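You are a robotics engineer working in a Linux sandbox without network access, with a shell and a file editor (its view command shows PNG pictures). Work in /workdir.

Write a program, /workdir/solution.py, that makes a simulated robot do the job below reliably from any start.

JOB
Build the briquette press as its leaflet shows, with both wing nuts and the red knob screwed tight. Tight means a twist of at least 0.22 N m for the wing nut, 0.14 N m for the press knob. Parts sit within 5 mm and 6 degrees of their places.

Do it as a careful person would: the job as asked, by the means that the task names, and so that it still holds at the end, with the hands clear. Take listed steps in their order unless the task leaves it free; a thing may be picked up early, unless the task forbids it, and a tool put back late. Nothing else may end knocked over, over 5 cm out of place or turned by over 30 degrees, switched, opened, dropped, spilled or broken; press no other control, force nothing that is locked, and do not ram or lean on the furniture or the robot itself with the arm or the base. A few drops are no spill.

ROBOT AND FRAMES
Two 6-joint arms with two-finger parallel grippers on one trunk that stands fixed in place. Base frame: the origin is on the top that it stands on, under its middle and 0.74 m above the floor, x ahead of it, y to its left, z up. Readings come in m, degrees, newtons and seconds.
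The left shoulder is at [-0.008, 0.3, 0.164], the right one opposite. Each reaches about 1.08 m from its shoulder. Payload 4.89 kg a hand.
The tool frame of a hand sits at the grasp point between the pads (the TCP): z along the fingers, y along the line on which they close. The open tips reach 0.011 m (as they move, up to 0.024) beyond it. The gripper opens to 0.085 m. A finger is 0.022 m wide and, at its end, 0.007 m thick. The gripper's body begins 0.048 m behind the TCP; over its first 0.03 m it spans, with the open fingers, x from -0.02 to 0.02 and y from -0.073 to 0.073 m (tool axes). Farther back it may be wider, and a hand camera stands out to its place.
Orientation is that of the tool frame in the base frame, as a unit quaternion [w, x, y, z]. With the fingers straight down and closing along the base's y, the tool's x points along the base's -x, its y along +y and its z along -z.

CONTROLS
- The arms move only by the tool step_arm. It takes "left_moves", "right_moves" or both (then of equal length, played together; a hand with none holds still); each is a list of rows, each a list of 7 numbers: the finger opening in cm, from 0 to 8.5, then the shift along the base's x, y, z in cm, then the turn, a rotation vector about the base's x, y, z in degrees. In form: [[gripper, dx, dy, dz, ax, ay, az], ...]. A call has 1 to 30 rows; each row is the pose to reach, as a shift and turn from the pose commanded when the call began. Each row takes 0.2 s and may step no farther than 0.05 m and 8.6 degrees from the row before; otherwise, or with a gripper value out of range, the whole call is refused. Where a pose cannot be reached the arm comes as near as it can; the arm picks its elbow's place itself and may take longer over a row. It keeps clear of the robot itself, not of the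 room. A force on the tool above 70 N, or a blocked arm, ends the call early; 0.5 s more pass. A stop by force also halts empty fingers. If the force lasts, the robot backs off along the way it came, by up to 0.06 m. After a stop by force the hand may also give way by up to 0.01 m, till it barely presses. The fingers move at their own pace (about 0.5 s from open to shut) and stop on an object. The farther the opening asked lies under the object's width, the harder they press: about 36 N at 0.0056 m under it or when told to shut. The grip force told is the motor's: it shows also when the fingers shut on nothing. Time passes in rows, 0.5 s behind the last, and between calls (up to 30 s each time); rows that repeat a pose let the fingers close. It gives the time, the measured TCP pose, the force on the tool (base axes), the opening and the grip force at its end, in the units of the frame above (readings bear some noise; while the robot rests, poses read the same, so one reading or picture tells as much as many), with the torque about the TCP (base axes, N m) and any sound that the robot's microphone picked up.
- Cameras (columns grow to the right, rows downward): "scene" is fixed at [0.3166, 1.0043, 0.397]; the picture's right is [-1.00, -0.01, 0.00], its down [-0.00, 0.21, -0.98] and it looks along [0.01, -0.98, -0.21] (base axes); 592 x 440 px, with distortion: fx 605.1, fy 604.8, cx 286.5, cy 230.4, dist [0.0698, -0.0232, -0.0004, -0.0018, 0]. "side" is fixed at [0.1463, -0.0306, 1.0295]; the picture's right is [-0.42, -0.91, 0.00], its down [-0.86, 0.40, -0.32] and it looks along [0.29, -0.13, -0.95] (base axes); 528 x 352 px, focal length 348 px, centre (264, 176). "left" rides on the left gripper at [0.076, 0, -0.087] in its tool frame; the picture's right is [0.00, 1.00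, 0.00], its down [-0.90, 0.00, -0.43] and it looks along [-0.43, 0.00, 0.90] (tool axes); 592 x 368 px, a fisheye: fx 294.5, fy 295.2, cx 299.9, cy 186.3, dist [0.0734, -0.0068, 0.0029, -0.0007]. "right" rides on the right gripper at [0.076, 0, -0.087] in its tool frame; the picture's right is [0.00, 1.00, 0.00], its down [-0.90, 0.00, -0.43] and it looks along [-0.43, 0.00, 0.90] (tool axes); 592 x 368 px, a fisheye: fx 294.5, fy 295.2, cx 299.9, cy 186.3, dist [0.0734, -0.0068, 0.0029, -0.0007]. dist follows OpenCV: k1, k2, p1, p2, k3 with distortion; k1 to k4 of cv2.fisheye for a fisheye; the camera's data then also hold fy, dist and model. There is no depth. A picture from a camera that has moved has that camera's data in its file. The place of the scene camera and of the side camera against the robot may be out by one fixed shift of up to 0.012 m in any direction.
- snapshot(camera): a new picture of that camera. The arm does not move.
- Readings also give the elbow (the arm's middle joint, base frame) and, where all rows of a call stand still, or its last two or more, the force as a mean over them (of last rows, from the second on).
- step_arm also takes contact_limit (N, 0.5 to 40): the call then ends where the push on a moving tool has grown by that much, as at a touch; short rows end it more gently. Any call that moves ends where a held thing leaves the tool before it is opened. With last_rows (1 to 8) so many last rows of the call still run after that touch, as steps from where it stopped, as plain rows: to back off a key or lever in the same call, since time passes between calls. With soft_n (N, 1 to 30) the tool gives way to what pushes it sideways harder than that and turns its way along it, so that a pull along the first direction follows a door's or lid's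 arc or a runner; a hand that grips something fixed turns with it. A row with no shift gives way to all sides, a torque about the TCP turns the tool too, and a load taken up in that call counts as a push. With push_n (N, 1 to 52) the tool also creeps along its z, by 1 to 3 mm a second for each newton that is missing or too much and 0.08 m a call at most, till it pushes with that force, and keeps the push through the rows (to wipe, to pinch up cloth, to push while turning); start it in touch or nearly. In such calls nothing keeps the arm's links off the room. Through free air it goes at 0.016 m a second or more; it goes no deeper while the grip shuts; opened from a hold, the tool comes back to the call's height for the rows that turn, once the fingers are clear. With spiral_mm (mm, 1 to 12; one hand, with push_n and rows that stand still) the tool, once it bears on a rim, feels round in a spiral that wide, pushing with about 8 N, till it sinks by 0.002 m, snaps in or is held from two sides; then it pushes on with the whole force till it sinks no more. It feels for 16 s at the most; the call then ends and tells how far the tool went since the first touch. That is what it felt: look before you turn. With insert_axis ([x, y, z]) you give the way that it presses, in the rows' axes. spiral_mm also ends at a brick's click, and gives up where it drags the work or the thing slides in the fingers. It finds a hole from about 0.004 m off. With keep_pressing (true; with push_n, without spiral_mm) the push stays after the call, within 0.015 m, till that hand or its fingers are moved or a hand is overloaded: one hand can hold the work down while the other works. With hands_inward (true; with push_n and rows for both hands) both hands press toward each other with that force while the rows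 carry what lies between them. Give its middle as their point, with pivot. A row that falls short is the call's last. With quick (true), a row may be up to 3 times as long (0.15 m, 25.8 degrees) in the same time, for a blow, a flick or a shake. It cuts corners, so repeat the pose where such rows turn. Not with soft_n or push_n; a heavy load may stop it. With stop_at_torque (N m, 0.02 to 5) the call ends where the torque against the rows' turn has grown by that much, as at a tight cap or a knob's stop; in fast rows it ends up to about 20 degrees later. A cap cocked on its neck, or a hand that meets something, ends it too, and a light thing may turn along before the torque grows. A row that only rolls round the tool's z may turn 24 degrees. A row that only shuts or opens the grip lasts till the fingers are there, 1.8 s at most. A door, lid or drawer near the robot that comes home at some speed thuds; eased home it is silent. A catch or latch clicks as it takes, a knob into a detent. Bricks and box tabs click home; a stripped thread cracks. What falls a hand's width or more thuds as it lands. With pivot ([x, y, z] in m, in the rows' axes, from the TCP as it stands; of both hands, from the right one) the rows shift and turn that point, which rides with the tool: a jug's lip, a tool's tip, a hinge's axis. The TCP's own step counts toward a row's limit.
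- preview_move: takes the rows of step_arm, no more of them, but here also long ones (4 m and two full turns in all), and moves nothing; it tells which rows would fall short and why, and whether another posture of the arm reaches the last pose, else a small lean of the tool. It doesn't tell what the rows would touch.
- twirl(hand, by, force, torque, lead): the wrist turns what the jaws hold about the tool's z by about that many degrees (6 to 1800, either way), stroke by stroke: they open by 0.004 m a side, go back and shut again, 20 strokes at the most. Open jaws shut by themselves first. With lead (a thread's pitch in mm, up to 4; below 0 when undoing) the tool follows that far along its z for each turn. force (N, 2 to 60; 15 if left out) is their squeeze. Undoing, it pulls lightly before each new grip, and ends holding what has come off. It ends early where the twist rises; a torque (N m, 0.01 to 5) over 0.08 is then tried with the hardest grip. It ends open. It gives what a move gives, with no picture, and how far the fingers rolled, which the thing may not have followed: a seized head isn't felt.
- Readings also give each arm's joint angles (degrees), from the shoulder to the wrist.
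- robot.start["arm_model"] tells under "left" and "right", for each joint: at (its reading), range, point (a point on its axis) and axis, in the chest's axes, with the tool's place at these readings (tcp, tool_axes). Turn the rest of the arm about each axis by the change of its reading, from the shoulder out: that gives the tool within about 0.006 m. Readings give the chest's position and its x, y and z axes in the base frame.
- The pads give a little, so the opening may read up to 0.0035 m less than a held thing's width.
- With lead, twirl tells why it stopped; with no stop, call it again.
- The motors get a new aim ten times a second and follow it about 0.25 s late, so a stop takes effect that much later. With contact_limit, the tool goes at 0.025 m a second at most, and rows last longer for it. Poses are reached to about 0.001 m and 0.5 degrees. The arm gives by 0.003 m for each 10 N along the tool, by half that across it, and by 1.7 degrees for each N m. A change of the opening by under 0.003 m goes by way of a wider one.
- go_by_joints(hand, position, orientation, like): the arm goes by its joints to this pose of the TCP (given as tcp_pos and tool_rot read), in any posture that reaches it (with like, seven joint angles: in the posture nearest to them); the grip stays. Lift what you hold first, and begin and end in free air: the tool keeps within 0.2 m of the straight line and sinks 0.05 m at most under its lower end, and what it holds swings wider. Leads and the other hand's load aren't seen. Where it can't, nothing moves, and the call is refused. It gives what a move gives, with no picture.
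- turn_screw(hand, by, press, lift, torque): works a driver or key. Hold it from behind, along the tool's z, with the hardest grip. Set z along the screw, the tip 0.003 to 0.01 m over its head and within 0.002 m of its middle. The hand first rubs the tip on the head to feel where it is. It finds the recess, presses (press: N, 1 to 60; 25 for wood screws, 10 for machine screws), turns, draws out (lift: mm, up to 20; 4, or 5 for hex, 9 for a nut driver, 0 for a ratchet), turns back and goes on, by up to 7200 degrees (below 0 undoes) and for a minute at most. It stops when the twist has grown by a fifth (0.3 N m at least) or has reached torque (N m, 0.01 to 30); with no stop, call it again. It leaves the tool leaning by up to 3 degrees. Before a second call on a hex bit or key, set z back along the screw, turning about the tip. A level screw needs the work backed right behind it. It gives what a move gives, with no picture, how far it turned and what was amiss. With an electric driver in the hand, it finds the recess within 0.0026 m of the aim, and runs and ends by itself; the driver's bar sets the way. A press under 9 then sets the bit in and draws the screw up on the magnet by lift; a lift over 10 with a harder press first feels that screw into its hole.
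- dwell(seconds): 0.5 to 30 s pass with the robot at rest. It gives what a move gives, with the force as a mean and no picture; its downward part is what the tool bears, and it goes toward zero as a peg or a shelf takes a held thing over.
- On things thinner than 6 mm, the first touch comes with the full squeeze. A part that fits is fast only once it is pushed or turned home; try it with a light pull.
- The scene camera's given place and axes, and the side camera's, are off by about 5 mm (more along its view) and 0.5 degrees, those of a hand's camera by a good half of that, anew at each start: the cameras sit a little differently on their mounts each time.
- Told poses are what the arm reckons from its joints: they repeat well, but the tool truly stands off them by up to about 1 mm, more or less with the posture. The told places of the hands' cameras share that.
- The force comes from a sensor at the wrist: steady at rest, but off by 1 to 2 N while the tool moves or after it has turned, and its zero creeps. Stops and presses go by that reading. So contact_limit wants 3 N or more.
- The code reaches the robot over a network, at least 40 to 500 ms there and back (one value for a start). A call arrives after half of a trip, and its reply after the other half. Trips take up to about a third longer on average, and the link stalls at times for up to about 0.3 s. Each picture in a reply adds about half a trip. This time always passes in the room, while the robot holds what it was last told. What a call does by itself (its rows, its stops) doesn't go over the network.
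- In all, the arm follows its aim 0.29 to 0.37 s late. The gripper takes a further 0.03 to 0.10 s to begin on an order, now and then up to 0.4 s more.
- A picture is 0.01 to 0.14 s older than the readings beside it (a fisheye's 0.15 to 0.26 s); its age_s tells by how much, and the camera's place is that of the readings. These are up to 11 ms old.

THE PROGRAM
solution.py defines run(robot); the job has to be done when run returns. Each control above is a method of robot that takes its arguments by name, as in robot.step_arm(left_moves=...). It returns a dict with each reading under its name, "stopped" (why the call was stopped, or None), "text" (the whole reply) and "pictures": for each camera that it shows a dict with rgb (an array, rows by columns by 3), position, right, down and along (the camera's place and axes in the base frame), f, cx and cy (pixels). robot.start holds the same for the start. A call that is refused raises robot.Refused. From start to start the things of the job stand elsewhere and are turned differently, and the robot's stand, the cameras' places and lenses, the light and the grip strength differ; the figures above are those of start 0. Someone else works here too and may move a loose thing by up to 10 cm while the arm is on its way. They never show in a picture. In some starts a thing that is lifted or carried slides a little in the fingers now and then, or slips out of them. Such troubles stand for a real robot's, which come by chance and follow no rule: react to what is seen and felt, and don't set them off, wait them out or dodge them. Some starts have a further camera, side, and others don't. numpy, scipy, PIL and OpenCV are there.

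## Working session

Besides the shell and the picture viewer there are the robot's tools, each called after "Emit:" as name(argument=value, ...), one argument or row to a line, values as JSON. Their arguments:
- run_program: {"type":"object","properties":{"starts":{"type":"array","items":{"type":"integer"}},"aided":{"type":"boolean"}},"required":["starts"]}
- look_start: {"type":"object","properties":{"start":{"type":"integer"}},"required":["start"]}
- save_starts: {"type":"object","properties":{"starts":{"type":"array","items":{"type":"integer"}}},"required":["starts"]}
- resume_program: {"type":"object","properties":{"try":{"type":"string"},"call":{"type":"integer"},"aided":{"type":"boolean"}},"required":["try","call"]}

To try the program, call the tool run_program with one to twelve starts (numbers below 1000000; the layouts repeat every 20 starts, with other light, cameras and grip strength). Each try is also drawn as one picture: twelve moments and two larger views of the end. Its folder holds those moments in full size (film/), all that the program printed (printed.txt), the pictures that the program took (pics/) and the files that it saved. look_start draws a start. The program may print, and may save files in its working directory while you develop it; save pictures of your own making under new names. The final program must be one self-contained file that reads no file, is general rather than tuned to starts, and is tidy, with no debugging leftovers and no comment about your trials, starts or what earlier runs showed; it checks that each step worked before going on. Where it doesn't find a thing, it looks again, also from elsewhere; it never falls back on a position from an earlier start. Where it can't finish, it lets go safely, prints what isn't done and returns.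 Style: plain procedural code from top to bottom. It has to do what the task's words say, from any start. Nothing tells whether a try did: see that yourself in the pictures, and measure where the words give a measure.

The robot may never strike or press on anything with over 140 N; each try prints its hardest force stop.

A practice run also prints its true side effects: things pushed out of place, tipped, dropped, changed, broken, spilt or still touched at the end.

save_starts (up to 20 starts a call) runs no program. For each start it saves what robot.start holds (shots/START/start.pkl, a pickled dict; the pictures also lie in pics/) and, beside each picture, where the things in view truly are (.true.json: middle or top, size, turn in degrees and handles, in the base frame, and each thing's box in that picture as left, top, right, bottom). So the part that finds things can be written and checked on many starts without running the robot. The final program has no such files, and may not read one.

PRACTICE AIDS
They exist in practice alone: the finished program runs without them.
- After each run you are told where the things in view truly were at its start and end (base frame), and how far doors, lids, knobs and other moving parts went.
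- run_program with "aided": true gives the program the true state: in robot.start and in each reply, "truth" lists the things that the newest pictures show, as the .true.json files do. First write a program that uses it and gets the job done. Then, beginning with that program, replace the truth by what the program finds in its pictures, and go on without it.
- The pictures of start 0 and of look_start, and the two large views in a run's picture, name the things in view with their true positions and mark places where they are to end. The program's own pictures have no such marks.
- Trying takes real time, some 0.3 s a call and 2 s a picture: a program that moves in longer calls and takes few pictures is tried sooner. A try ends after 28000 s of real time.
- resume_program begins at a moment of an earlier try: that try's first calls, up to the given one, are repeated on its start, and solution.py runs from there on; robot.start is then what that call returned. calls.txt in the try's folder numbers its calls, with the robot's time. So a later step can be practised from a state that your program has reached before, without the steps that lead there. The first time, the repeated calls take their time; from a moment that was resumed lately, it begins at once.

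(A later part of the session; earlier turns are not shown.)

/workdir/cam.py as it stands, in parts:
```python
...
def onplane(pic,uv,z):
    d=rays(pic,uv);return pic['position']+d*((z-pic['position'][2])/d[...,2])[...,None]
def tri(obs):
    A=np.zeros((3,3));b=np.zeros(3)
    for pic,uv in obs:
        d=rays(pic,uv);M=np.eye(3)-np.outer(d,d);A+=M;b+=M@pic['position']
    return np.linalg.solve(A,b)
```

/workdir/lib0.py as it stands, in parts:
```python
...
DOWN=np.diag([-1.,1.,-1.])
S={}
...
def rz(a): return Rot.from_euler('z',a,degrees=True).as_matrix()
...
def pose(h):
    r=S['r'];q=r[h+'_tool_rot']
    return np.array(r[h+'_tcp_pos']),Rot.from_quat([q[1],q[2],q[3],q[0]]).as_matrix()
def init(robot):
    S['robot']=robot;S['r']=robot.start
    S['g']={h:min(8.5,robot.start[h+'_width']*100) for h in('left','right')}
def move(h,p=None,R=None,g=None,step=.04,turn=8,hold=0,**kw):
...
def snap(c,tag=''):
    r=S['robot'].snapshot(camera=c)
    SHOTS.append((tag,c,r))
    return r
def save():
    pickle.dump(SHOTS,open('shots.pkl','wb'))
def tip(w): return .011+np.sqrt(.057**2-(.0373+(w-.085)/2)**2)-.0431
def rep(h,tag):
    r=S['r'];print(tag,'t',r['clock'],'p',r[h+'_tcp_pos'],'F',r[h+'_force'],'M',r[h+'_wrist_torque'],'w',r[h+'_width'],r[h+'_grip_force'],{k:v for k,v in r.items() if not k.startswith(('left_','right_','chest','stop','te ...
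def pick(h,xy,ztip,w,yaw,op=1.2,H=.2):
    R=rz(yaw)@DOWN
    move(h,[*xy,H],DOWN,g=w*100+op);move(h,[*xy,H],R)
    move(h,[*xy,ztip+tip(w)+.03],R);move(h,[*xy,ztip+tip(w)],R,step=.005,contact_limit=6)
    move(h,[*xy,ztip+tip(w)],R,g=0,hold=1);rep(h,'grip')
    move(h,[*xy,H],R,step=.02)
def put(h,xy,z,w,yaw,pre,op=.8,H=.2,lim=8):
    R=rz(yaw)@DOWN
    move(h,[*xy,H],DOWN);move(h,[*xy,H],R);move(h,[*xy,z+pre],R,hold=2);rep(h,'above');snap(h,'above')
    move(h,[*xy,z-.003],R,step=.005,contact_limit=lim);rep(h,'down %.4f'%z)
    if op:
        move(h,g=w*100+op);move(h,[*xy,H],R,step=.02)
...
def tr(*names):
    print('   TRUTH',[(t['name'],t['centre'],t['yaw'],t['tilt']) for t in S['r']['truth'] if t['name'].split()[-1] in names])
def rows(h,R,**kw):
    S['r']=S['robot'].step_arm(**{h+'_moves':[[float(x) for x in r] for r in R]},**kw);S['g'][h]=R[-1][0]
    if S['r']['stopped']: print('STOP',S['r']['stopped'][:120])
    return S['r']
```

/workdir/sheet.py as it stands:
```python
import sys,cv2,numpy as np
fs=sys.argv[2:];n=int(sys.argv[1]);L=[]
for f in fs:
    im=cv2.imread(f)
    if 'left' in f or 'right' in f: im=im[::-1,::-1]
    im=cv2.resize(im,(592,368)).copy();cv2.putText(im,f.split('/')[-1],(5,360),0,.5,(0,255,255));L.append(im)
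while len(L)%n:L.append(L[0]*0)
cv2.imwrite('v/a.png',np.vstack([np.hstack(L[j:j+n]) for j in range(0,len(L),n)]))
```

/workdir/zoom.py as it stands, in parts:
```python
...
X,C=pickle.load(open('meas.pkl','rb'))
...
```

Emit:
resume_program(
  try="runs/009_start0",
  call=136,
  aided=true,
)

```text
start 0: the program ran to its end; ended at 341 s after 30 calls; force stops 0; side effects: none; picture: runs/010_start0/film.png
truly, at the start (base frame, m): press base middle [0.405, -0.131, 0.054], turned -90.0 degrees; core pin middle [0.507, 0.168, 0.055], turned -93.0 degrees; ejector disc middle [0.251, 0.037, 0.008], turned -78.0 degrees; press pipe middle [0.328, 0.132, 0.038], turned -63.0 degrees; hollow plunger middle [0.493, -0.259, 0.056], turned -88.0 degrees; core pin middle [0.505, 0.124, 0.055], turned -93.0 degrees; ejector disc middle [0.144, 0.063, 0.008], turned -102.0 degrees; press pipe middle [0.4, 0.058, 0.038], turned -68.0 degrees; hollow plunger middle [0.42, -0.437, 0.056], turned -113.0 degrees; core pin middle [0.502, 0.08, 0.055], turned -93.0 degrees; ejector disc middle [0.329, 0.065, 0.008], turned -103.0 degrees; press pipe middle [0.432, 0.147, 0.038], turned -81.0 degrees; hollow plunger middle [0.493, -0.389, 0.056], turned -72.0 degrees; guide plate middle [0.231, -0.164, 0.017], turned -111.0 degrees; press bar middle [0.524, -0.069, 0.016], turned -100.0 degrees; wing nut middle [0.372, -0.325, 0.013], turned -32.0 degrees
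truly, at the end (base frame, m): press base middle [0.405, -0.131, 0.054], turned -90.0 degrees; core pin middle [0.405, -0.067, 0.054], turned -93.0 degrees; ejector disc middle [0.404, -0.194, 0.032], turned -165.0 degrees; press pipe middle [0.404, -0.195, 0.062], turned -153.0 degrees; hollow plunger middle [0.493, -0.259, 0.056], turned -88.0 degrees; core pin middle [0.405, -0.131, 0.054], turned -93.0 degrees; ejector disc middle [0.405, -0.131, 0.032], turned -105.0 degrees; press pipe middle [0.407, -0.067, 0.062], turned -68.0 degrees; hollow plunger middle [0.42, -0.437, 0.056], turned -113.0 degrees; core pin middle [0.404, -0.195, 0.054], turned -93.0 degrees; ejector disc middle [0.406, -0.067, 0.032], turned -148.0 degrees; press pipe middle [0.406, -0.131, 0.062], turned -171.0 degrees; hollow plunger middle [0.493, -0.389, 0.056], turned -72.0 degrees; guide plate middle [0.405, -0.131, 0.094], turned -90.0 degrees; press bar middle [0.524, -0.069, 0.016], turned -100.0 degrees; wing nut middle [0.404, -0.245, 0.112], turned -71.0 degrees
0.0181 35.7 {}
98.4
   TRUTH [('press base', [0.405, -0.131, 0.054], -90.0, 0), ('wing nut', [0.404, -0.245, 0.114], -92.0, 0), ('wing nut', [0.201, -0.367, 0.013], -16.0, 0)]
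stroke t 304.4 p [0.4039, -0.2443, 0.1291] F [1.8, 7.3, 3.1] M [-0.75, 0.55, -0.03] w 0.0181 35.5 {}
98.2
   TRUTH [('press base', [0.405, -0.131, 0.054], -90.0, 0), ('wing nut', [0.404, -0.245, 0.114], 88.0, 0), ('wing nut', [0.201, -0.367, 0.013], -16.0, 0)]
stroke t 310.8 p [0.4041, -0.2445, 0.1282] F [0.9, 7.8, 3.3] M [-0.78, 0.49, 0.0] w 0.0181 35.3 {}
98.4
   TRUTH [('press base', [0.405, -0.131, 0.054], -90.0, 0), ('wing nut', [0.404, -0.245, 0.113], -91.0, 0), ('wing nut', [0.201, -0.367, 0.013], -16.0, 0)]
stroke t 317.5 p [0.4043, -0.2444, 0.1275] F [0.6, 7.1, 3.0] M [-0.68, 0.61, 0.0] w 0.0181 35.6 {}
98.7
   TRUTH [('press base', [0.405, -0.131, 0.054], -90.0, 0), ('wing nut', [0.404, -0.245, 0.112], 89.0, 0), ('wing nut', [0.201, -0.367, 0.013], -16.0, 0)]
STOP stopped in row 8 (right hand): the torque grew by the amount asked; the commanded pose is now the measured one
stroke t 324.1 p [0.4047, -0.2459, 0.1275] F [4.1, 3.8, 2.4] M [-0.76, 0.46, -0.32] w 0.0175 35.4 {}
80.3
   TRUTH [('press base', [0.405, -0.131, 0.054], -90.0, 0), ('wing nut', [0.404, -0.245, 0.112], -62.0, 0), ('wing nut', [0.201, -0.367, 0.013], -16.0, 0)]
tight t 325.9 p [0.4046, -0.2459, 0.1275] F [3.3, 4.0, 3.8] M [-0.8, 0.44, -0.15] w 0.0173 35.6 {}
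86.0
   TRUTH [('press base', [0.405, -0.131, 0.054], -90.0, 0), ('wing nut', [0.404, -0.245, 0.112], -62.0, 0), ('wing nut', [0.201, -0.367, 0.013], -16.0, 0)]
tight t 327.6 p [0.4045, -0.2459, 0.1274] F [3.7, 4.0, 2.9] M [-0.82, 0.44, 0.12] w 0.0167 35.6 {}
91.5
   TRUTH [('press base', [0.405, -0.131, 0.054], -90.0, 0), ('wing nut', [0.404, -0.245, 0.112], -62.0, 0), ('wing nut', [0.201, -0.367, 0.013], -16.0, 0)]
tight t 329.2 p [0.4045, -0.2454, 0.1274] F [5.3, 4.4, 3.2] M [-0.75, 0.59, 0.34] w 0.0173 35.8 {}
96.9
   TRUTH [('press base', [0.405, -0.131, 0.054], -90.0, 0), ('wing nut', [0.404, -0.245, 0.112], -62.0, 0), ('wing nut', [0.201, -0.367, 0.013], -16.0, 0)]
twirl t 340.4 p [0.4043, -0.2452, 0.1274] F [3.6, 3.9, 3.0] M [-0.81, 0.38, -0.04] w 0.0267 0.0 {'fingers rolled': 0.0, 'strokes': 2}
   TRUTH [('press base', [0.405, -0.131, 0.054], -90.0, 0), ('wing nut', [0.404, -0.245, 0.112], -71.0, 0), ('wing nut', [0.201, -0.367, 0.013], -16.0, 0)]
the twist at the wrist rose to the torque asked for [6.4, -8.9, 0.0, 132.0, 122.8, 89.7, 103.3]
```

```bash
cd /workdir; cut -c1-130 runs/010*/printed.txt | head -16; tail -8 runs/010*/calls.txt
```

```text
   TRUTH [('wing nut', [0.405, -0.245, 0.119], -93.0, 0), ('wing nut', [0.201, -0.367, 0.013], -16.0, 0)]
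stroke t 251.8 p [0.4045, -0.2439, 0.1333] F [4.8, 11.3, 2.4] M [-0.61, 0.38, -0.02] w 0.0181 35.8 {}
98.9
   TRUTH [('press base', [0.405, -0.131, 0.054], -90.0, 0), ('wing nut', [0.405, -0.245, 0.119], 88.0, 0), ('wing nut', [0.201, -0
stroke t 259.2 p [0.4046, -0.244, 0.1339] F [4.4, 7.4, 5.7] M [-0.71, 0.59, -0.05] w 0.0181 35.2 {}
98.9
   TRUTH [('press base', [0.405, -0.131, 0.054], -90.0, 0), ('wing nut', [0.405, -0.245, 0.118], -93.0, 0), ('wing nut', [0.201, -
stroke t 265.9 p [0.4046, -0.2444, 0.1326] F [4.6, 7.8, 2.4] M [-0.72, 0.57, -0.01] w 0.0181 36.1 {}
98.9
   TRUTH [('press base', [0.405, -0.131, 0.054], -90.0, 0), ('wing nut', [0.405, -0.245, 0.117], 87.0, 0), ('wing nut', [0.201, -0
stroke t 271.8 p [0.4046, -0.2441, 0.1322] F [4.6, 8.1, 2.8] M [-0.74, 0.46, 0.0] w 0.0181 35.9 {}
98.9
   TRUTH [('press base', [0.405, -0.131, 0.054], -90.0, 0), ('wing nut', [0.405, -0.245, 0.117], -93.0, 0), ('wing nut', [0.201, -
stroke t 277.9 p [0.4045, -0.2443, 0.1315] F [1.4, 7.5, 2.7] M [-0.78, 0.5, 0.0] w 0.0181 35.7 {}
98.8
   TRUTH [('press base', [0.405, -0.131, 0.054], -90.0, 0), ('wing nut', [0.404, -0.245, 0.116], 87.0, 0), ('wing nut', [0.201, -0
159 317.5 s step_arm
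160 321.7 s step_arm
161 324.1 s step_arm
162 325.9 s step_arm
163 327.6 s step_arm
164 329.2 s step_arm
165 340.4 s twirl
166 340.7 s snapshot
```

```bash
cd /workdir; cat > exp.py <<'E'
def prev(h,p,yaw):
    p0,R0=pose(h);R=rz(yaw)@DOWN;rv=Rot.from_matrix(R@R0.T).as_rotvec(degrees=True)
    r=S['robot'].preview_move(**{h+'_moves':[[3,*map(float,(np.array([p[0],p[1],z])-p0)*100),*map(float,rv)] for z in(.2,p[2])]})
    print(h,p,yaw,{k:v for k,v in r.items() if k not in('truth','pictures','text')})
def run(robot):
    init(robot);h='right'
    p,R=pose(h);move(h,[*p[:2],.2])
    for p in ([.2,-.367,.028],[.26,-.335,.028],[.28,-.346,.028],[.137,-.02,.028]): prev(h,p,0)
    prev('left',[.137,-.02,.028],0)
    for k,xy,e in zip((-1,0,1),[(.4923,-.2596),(.4925,-.3897),(.4199,-.4377)],(0,.001,.002)):
        pick(h,xy,.072,.034,0,H=.24);put(h,B+u*k*.064+[e,0],.112+tip(.034),.034,90,.072,H=.24)
        tr('plunger')
    pick(h,(.5236,-.0696),.0235,.008,-10.1,H=.2);tr('bar');snap(h)
    put(h,B,.1635+tip(.008),.008,-.2,.016,H=.21);tr('bar','plunger')
    pick(h,(.3537,-.4296),.012,.042,0,H=.23);snap(h);put(h,B,.180+tip(.042),.042,0,.008,H=.23,op=0,lim=4)
    r=rows(h,[[0,0,0,0,0,0,-22.5*k] for k in range(1,7)])
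    for i in range(10):
        rows(h,[[5.2,0,0,0,0,0,0]]+[[5.2,0,0,0,0,0,22.5*k] for k in range(1,13)]+[[5.2,0,0,0,0,0,270],[4.05,0,0,0,0,0,270]])
        r=rows(h,[[4.05,0,0,-.0625*k/8,0,0,-22.5*k] for k in range(1,13)],stop_at_torque=.1);rep(h,'stroke');print(r[h+'_joint angles'][-1]);tr('knob')
        if r['stopped']:break
    move(h,g=5.2);rep(h,'open');tr('knob','bar')
    S['r']=robot.twirl(hand=h,by=90,lead=1.25,torque=.22);rep(h,'twirl');tr('knob','bar');print(S['r']['stopped'],S['r'][h+'_joint angles'])
    snap(h);move(h,[*B,.27],DOWN);snap(h)
    save()
E
cat lib0.py exp.py > solution.py; python3 -c "
from zoom import *
f=lambda x,y:(591-(x*1776/1734)%592,367-(y*1776/1734)%368)
print(tri([(C[39],f(1503,1218)),(C[42],f(949,1582))]))
s=pickle.load(open('shots/0/start.pkl','rb'))['pictures']
print(tri([(C[39],f(1503,1218)),(s['scene'],(256,155))]))
print(onplane(s['right'],(122,67),-.6))
"
```

```text
[ 0.49176271 -1.75065781 -0.45096666]
[0.32105909 0.12074349 0.30992847]
[ 0.47419429 -1.2225978  -0.6       ]
```

Emit:
resume_program(
  try="runs/010_start0",
  call=165,
  aided=true,
)

```text
start 0: the program ran to its end; ended at 539 s after 97 calls; force stops 0; side effects: none; picture: runs/011_start0/film.png
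truly, at the start (base frame, m): press base middle [0.405, -0.131, 0.054], turned -90.0 degrees; core pin middle [0.507, 0.168, 0.055], turned -93.0 degrees; ejector disc middle [0.251, 0.037, 0.008], turned -78.0 degrees; press pipe middle [0.328, 0.132, 0.038], turned -63.0 degrees; hollow plunger middle [0.493, -0.259, 0.056], turned -88.0 degrees; core pin middle [0.505, 0.124, 0.055], turned -93.0 degrees; ejector disc middle [0.144, 0.063, 0.008], turned -102.0 degrees; press pipe middle [0.4, 0.058, 0.038], turned -68.0 degrees; hollow plunger middle [0.42, -0.437, 0.056], turned -113.0 degrees; core pin middle [0.502, 0.08, 0.055], turned -93.0 degrees; ejector disc middle [0.329, 0.065, 0.008], turned -103.0 degrees; press pipe middle [0.432, 0.147, 0.038], turned -81.0 degrees; hollow plunger middle [0.493, -0.389, 0.056], turned -72.0 degrees; guide plate middle [0.231, -0.164, 0.017], turned -111.0 degrees; press bar middle [0.524, -0.069, 0.016], turned -100.0 degrees; wing nut middle [0.372, -0.325, 0.013], turned -32.0 degrees
truly, at the end (base frame, m): press base middle [0.405, -0.131, 0.054], turned -90.0 degrees; core pin middle [0.405, -0.067, 0.054], turned -93.0 degrees; press pipe middle [0.406, -0.195, 0.062], turned -153.0 degrees; hollow plunger middle [0.405, -0.067, 0.096], turned 2.0 degrees; core pin middle [0.405, -0.131, 0.054], turned -94.0 degrees; ejector disc middle [0.405, -0.131, 0.032], turned -105.0 degrees; press pipe middle [0.407, -0.067, 0.062], turned -68.0 degrees; hollow plunger middle [0.405, -0.195, 0.096], turned -26.0 degrees; core pin middle [0.404, -0.195, 0.054], turned -93.0 degrees; ejector disc middle [0.406, -0.067, 0.032], turned -148.0 degrees; press pipe middle [0.406, -0.131, 0.062], turned -171.0 degrees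; hollow plunger middle [0.406, -0.13, 0.096], turned 16.0 degrees; guide plate middle [0.405, -0.131, 0.094], turned -90.0 degrees; press bar middle [0.172, -0.11, 0.018], turned -103.0 degrees; wing nut middle [0.404, -0.245, 0.112], turned -71.0 degrees; wing nut middle [0.201, -0.367, 0.013], turned -16.0 degrees
, 0.02] w 0.0076 35.2 {}
   TRUTH [('press bar', [0.52, -0.069, 0.164], -92.0, 16)]
above t 432.6 p [0.4052, -0.1313, 0.2053] F [-0.3, -0.4, 1.9] M [0.06, 0.0, 0.0] w 0.0076 36.1 {}
STOP stopped in row 3 (right hand): the force on the tool changed by as much as was a
down 0.1884 t 434.0 p [0.4051, -0.1312, 0.2016] F [-0.2, -0.6, -2.1] M [0.05, 0.03, -0.04] w 0.0076 35.6 {}
   TRUTH [('hollow plunger', [0.405, -0.067, 0.096], 2.0, 0), ('hollow plunger', [0.405, -0.195, 0.096], -26.0, 0), ('hollow plunger', [0.406, -0.13, 0.096], 16.0, 0), ('press bar', [0.172, -0.11, 0.018], -103.0, 90)]
grip t 444.6 p [0.353, -0.4292, 0.0351] F [-0.3, -0.3, 0.0] M [0.04, -0.06, 0.0] w 0.0421 35.8 {}
above t 451.9 p [0.4048, -0.1304, 0.2103] F [-0.3, 0.1, -0.3] M [-0.02, -0.06, 0.0] w 0.0421 35.5 {}
down 0.2027 t 453.4 p [0.4045, -0.1316, 0.1993] F [-0.3, -0.3, -0.5] M [0.05, -0.05, 0.0] w 0.0421 35.6 {}
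stroke t 462.8 p [0.4047, -0.1316, 0.199] F [6.2, 5.3, 3.2] M [-1.07, 0.71, -0.04] w 0.04 0.2 {}
157.8
   TRUTH []
stroke t 470.3 p [0.4048, -0.1317, 0.1979] F [5.9, 5.8, 4.2] M [-1.11, 0.68, -0.09] w 0.04 0.0 {}
157.8
   TRUTH []
stroke t 477.9 p [0.4046, -0.1317, 0.1976] F [6.3, 5.4, 3.1] M [-1.04, 0.71, -0.06] w 0.04 0.1 {}
157.7
   TRUTH []
stroke t 485.7 p [0.4051, -0.1315, 0.1964] F [5.8, 5.6, 3.7] M [-1.11, 0.65, -0.06] w 0.0405 0.0 {}
157.6
   TRUTH []
stroke t 493.2 p [0.4051, -0.1316, 0.1955] F [5.2, 6.3, 2.4] M [-1.19, 0.58, -0.07] w 0.0405 0.1 {}
158.0
   TRUTH []
stroke t 500.7 p [0.4049, -0.1315, 0.1947] F [6.7, 5.2, 3.5] M [-1.05, 0.79, -0.08] w 0.0405 0.0 {}
157.9
   TRUTH []
stroke t 508.3 p [0.405, -0.1315, 0.1936] F [6.1, 5.4, 3.3] M [-1.05, 0.71, -0.03] w 0.0405 0.1 {}
157.7
   TRUTH []
stroke t 515.9 p [0.4048, -0.1315, 0.1925] F [5.5, 5.7, 2.8] M [-1.1, 0.62, -0.07] w 0.0405 0.1 {}
157.8
   TRUTH []
stroke t 523.4 p [0.4051, -0.1313, 0.1922] F [6.2, 4.8, 3.5] M [-0.98, 0.72, -0.05] w 0.0405 0.1 {}
157.9
   TRUTH []
stroke t 530.9 p [0.4045, -0.1313, 0.1909] F [6.2, 5.3, 3.5] M [-1.04, 0.7, -0.02] w 0.0405 0.1 {}
157.7
   TRUTH []
open t 532.0 p [0.4045, -0.1313, 0.1909] F [6.2, 5.6, 3.6] M [-1.09, 0.71, -0.02] w 0.0524 0.1 {}
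   TRUTH [('press bar', [0.172, -0.11, 0.018], -103.0, 90)]
twirl t 534.5 p [0.4045, -0.1313, 0.1909] F [6.0, 5.5, 3.5] M [-1.1, 0.67, -0.03] w 0.0 26.8 {'fingers rolled': 0.0, 'strokes': 0}
   TRUTH [('press bar', [0.172, -0.11, 0.018], -103.0, 90)]
the jaws are shut, and hold nothing [22.6, -4.2, 0.0, 117.5, 113.3, 89.9, 157.6]
```

```bash
cd /workdir; cut -c1-420 runs/011*/printed.txt | head -32; python3 sheet.py 3 $(ls runs/011*/pics/*t.png)
```

```text
right [0.2, -0.367, 0.028] 0 {'stopped': None, 'right hand would fall short': "row 1, 2 (row 1: the arm would meet the robot's body; short by 0.021 m and 8.0 degrees; no clear posture reaches the last pose from here; it does with the tool turned by [-21.0, 21.0, 0.0] degrees about the base axes)"}
right [0.26, -0.335, 0.028] 0 {'stopped': None, 'right hand would fall short': "row 2 (row 2: the arm would meet the robot's body; short by 0.074 m and 0.0 degrees; no clear posture reaches the last pose from here; it does with the tool turned by [-11.0, 11.0, 0.0] degrees about the base axes)"}
right [0.28, -0.346, 0.028] 0 {'stopped': None, 'right hand would fall short': "row 2 (row 2: the arm would meet the robot's body; short by 0.019 m and 0.0 degrees; no clear posture reaches the last pose from here; it does with the tool turned by [-15.0, 0.0, 0.0] degrees about the base axes)"}
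right [0.137, -0.02, 0.028] 0 {'stopped': None, 'every row is in reach': ''}
left [0.137, -0.02, 0.028] 0 {'stopped': None, 'every row is in reach': ''}
grip t 351.5 p [0.4926, -0.2603, 0.0962] F [-0.1, 0.4, -0.3] M [-0.05, -0.02, -0.02] w 0.0343 35.8 {}
above t 360.1 p [0.4048, -0.0679, 0.2077] F [-1.9, -2.3, -2.3] M [0.45, -0.18, 0.02] w 0.0343 35.7 {}
STOP stopped in row 16 (right hand): the force on the tool changed by as much as was 
down 0.1357 t 364.6 p [0.4054, -0.0667, 0.1356] F [-0.5, 0.4, 0.1] M [-0.08, -0.1, -0.01] w 0.0343 35.6 {}
   TRUTH [('hollow plunger', [0.405, -0.067, 0.096], 2.0, 0), ('hollow plunger', [0.42, -0.437, 0.056], -113.0, 0), ('hollow plunger', [0.493, -0.389, 0.056], -72.0, 0)]
grip t 376.4 p [0.4929, -0.3889, 0.0961] F [-0.1, 0.4, 0.6] M [-0.09, -0.03, 0.01] w 0.0343 35.5 {}
above t 385.2 p [0.4054, -0.1314, 0.2081] F [-2.1, -1.7, -1.7] M [0.36, -0.25, 0.03] w 0.034 35.1 {}
STOP stopped in row 16 (right hand): the force on the tool changed by as much as was 
down 0.1357 t 389.4 p [0.4063, -0.1301, 0.1361] F [-0.7, 0.4, 0.6] M [-0.05, -0.11, 0.0] w 0.034 35.5 {}
   TRUTH [('hollow plunger', [0.405, -0.067, 0.096], 2.0, 0), ('hollow plunger', [0.42, -0.437, 0.056], -113.0, 0), ('hollow plunger', [0.406, -0.13, 0.096], 16.0, 0)]
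grip t 401.4 p [0.42, -0.4377, 0.0954] F [-0.6, -0.2, -0.2] M [0.05, -0.07, -0.02] w 0.0343 35.5 {}
above t 410.3 p [0.4066, -0.1951, 0.2071] F [-2.7, -2.4, -1.9] M [0.45, -0.31, 0.01] w 0.0343 35.2 {}
STOP stopped in row 15 (right hand): the force on the tool changed by as much as was 
down 0.1357 t 414.6 p [0.4071, -0.1951, 0.1355] F [0.1, 0.0, 0.4] M [-0.02, 0.0, 0.01] w 0.0343 35.7 {}
   TRUTH [('hollow plunger', [0.405, -0.067, 0.096], 2.0, 0), ('hollow plunger', [0.407, -0.195, 0.096], -22.0, 0), ('hollow plunger', [0.406, -0.13, 0.096], 16.0, 0)]
grip t 426.4 p [0.5234, -0.0697, 0.0491] F [-0.5, -0.4, 2.8] M [-0.01, 0.02, 0.02] w 0.0076 35.2 {}
   TRUTH [('press bar', [0.52, -0.069, 0.164], -92.0, 16)]
above t 432.6 p [0.4052, -0.1313, 0.2053] F [-0.3, -0.4, 1.9] M [0.06, 0.0, 0.0] w 0.0076 36.1 {}
STOP stopped in row 3 (right hand): the force on the tool changed by as much as was a
down 0.1884 t 434.0 p [0.4051, -0.1312, 0.2016] F [-0.2, -0.6, -2.1] M [0.05, 0.03, -0.04] w 0.0076 35.6 {}
   TRUTH [('hollow plunger', [0.405, -0.067, 0.096], 2.0, 0), ('hollow plunger', [0.405, -0.195, 0.096], -26.0, 0), ('hollow plunger', [0.406, -0.13, 0.096], 16.0, 0), ('press bar', [0.172, -0.11, 0.018], -103.0, 90)]
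grip t 444.6 p [0.353, -0.4292, 0.0351] F [-0.3, -0.3, 0.0] M [0.04, -0.06, 0.0] w 0.0421 35.8 {}
above t 451.9 p [0.4048, -0.1304, 0.2103] F [-0.3, 0.1, -0.3] M [-0.02, -0.06, 0.0] w 0.0421 35.5 {}
down 0.2027 t 453.4 p [0.4045, -0.1316, 0.1993] F [-0.3, -0.3, -0.5] M [0.05, -0.05, 0.0] w 0.0421 35.6 {}
stroke t 462.8 p [0.4047, -0.1316, 0.199] F [6.2, 5.3, 3.2] M [-1.07, 0.71, -0.04] w 0.04 0.2 {}
157.8
   TRUTH []
```

View /workdir/v/a.png

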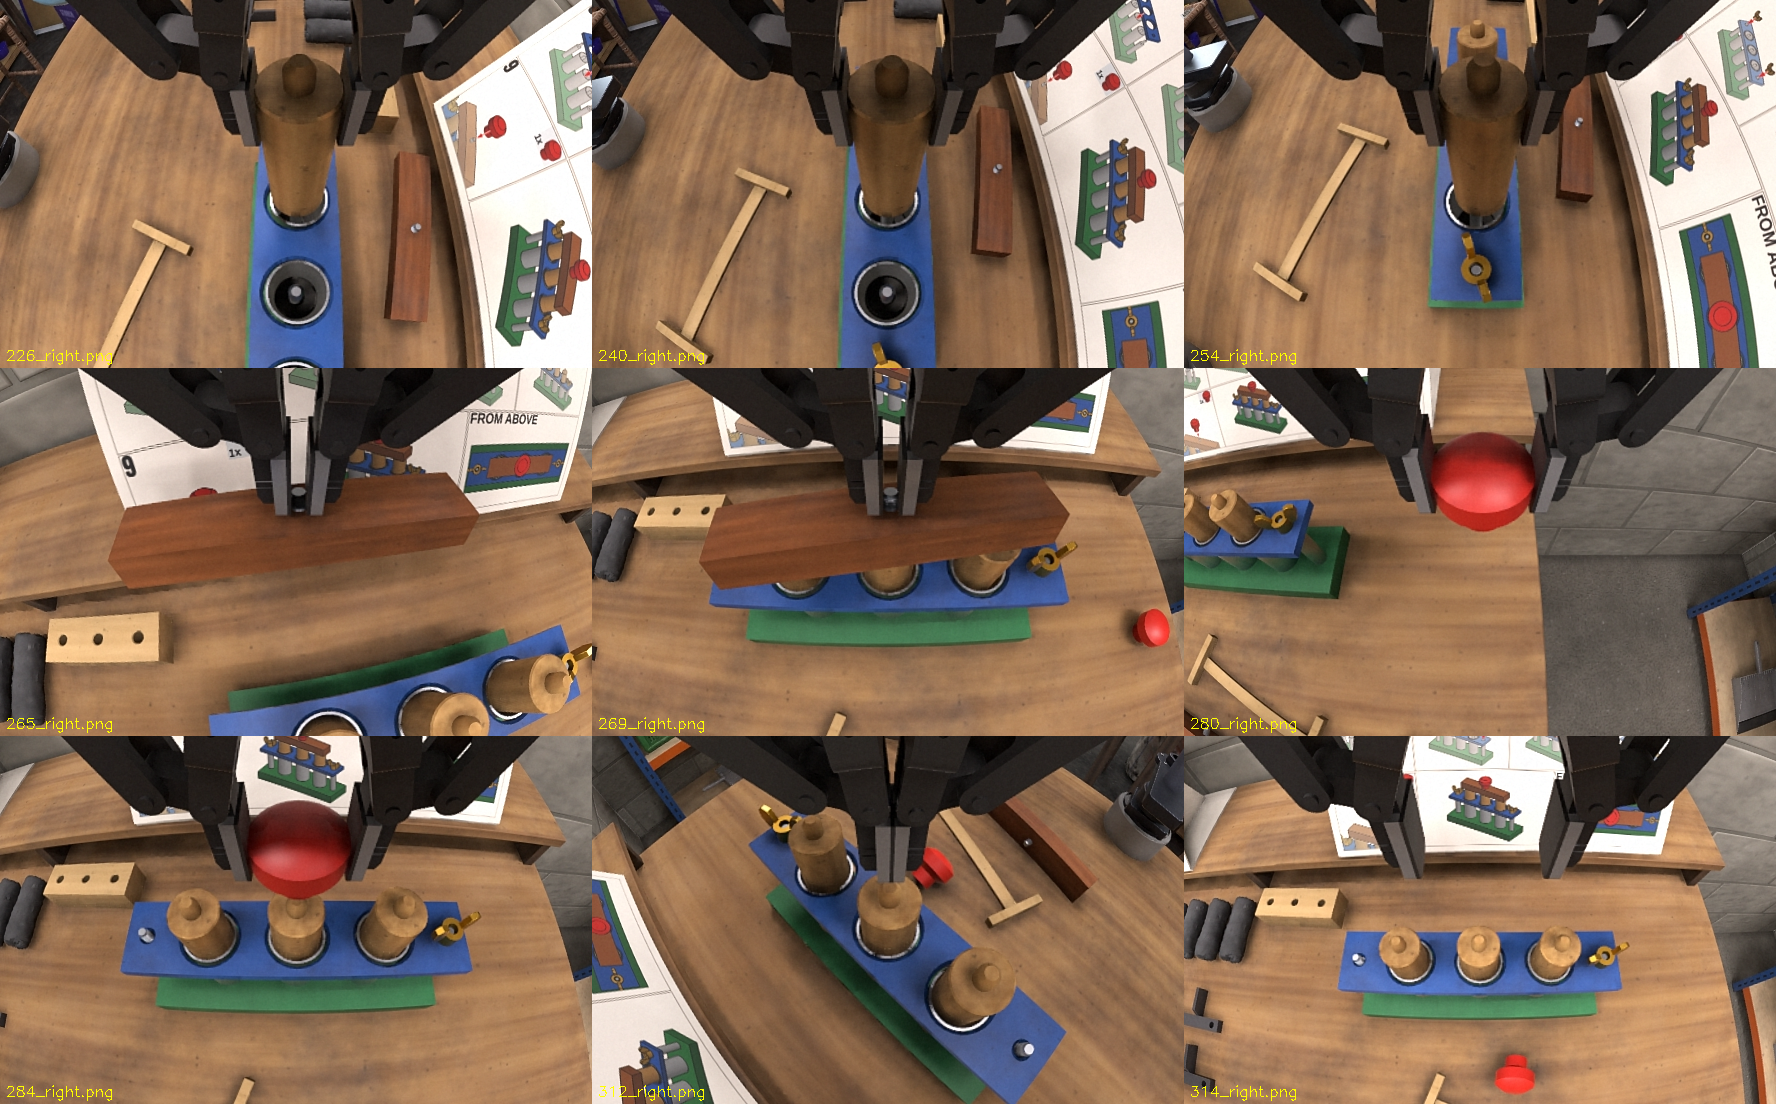

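```bash
cd /workdir; cat > col.py <<'E'
import pickle,cv2,numpy as np
from cam import *
T=[]
for s,k in((1,0),(3,3),(6,6),(9,9),(12,7),(16,3),(17,6),(19,2)):
    t,h,r=pickle.load(open(f'runs/008_start{s}/shots.pkl','rb'))[k];p=r['pictures'][h]
    im=cv2.GaussianBlur(p['rgb'].astype(np.float32),(0,0),.8)+4;L=np.log(im)
    F=np.dstack([L[...,0]-L[...,1],L[...,1]-L[...,2],L[...,1]])
    m=(F[...,0]>.15)&(F[...,0]<.5)&(F[...,1]>.15)&(F[...,1]<.6)&(im[...,1]>50)
    ref=np.median(F[m],0);print(s,h,ref,F[m].std(0));F-=ref
    sat=(F[...,0]+F[...,1]);hue=F[...,1]-1.15*F[...,0]
    g=lambda x:cv2.applyColorMap(np.clip(128+x,0,255).astype(np.uint8),cv2.COLORMAP_TURBO)
    T.append(cv2.resize(np.hstack([g(hue*600),g(sat*250),p['rgb'][:,:,::-1]])[::-1,::-1],None,fx=.55,fy=.55,interpolation=cv2.INTER_AREA))
cv2.imwrite('v/a.png',np.hstack([np.vstack(T[:4]),np.vstack(T[4:])]))
E
python3 col.py
```

```text
1 left [0.26239657 0.31495166 4.503126  ] [0.04671979 0.05759691 0.20558515]
3 left [0.24210787 0.29269361 4.564027  ] [0.03932131 0.0426576  0.20057648]
6 right [0.24541521 0.29662275 4.54312   ] [0.04260553 0.04201705 0.19455345]
9 right [0.23954105 0.297832   4.7584333 ] [0.04653544 0.05092961 0.22798122]
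12 right [0.23586106 0.36087108 4.4874334 ] [0.03704467 0.05015766 0.18356289]
16 left [0.26411295 0.3558917  4.5605316 ] [0.04076062 0.04944417 0.21507308]
17 right [0.19823456 0.27664423 4.4932957 ] [0.0406134  0.04624664 0.1971476 ]
19 left [0.22375107 0.34684515 4.650159  ] [0.0317762  0.04420448 0.1709678 ]
```

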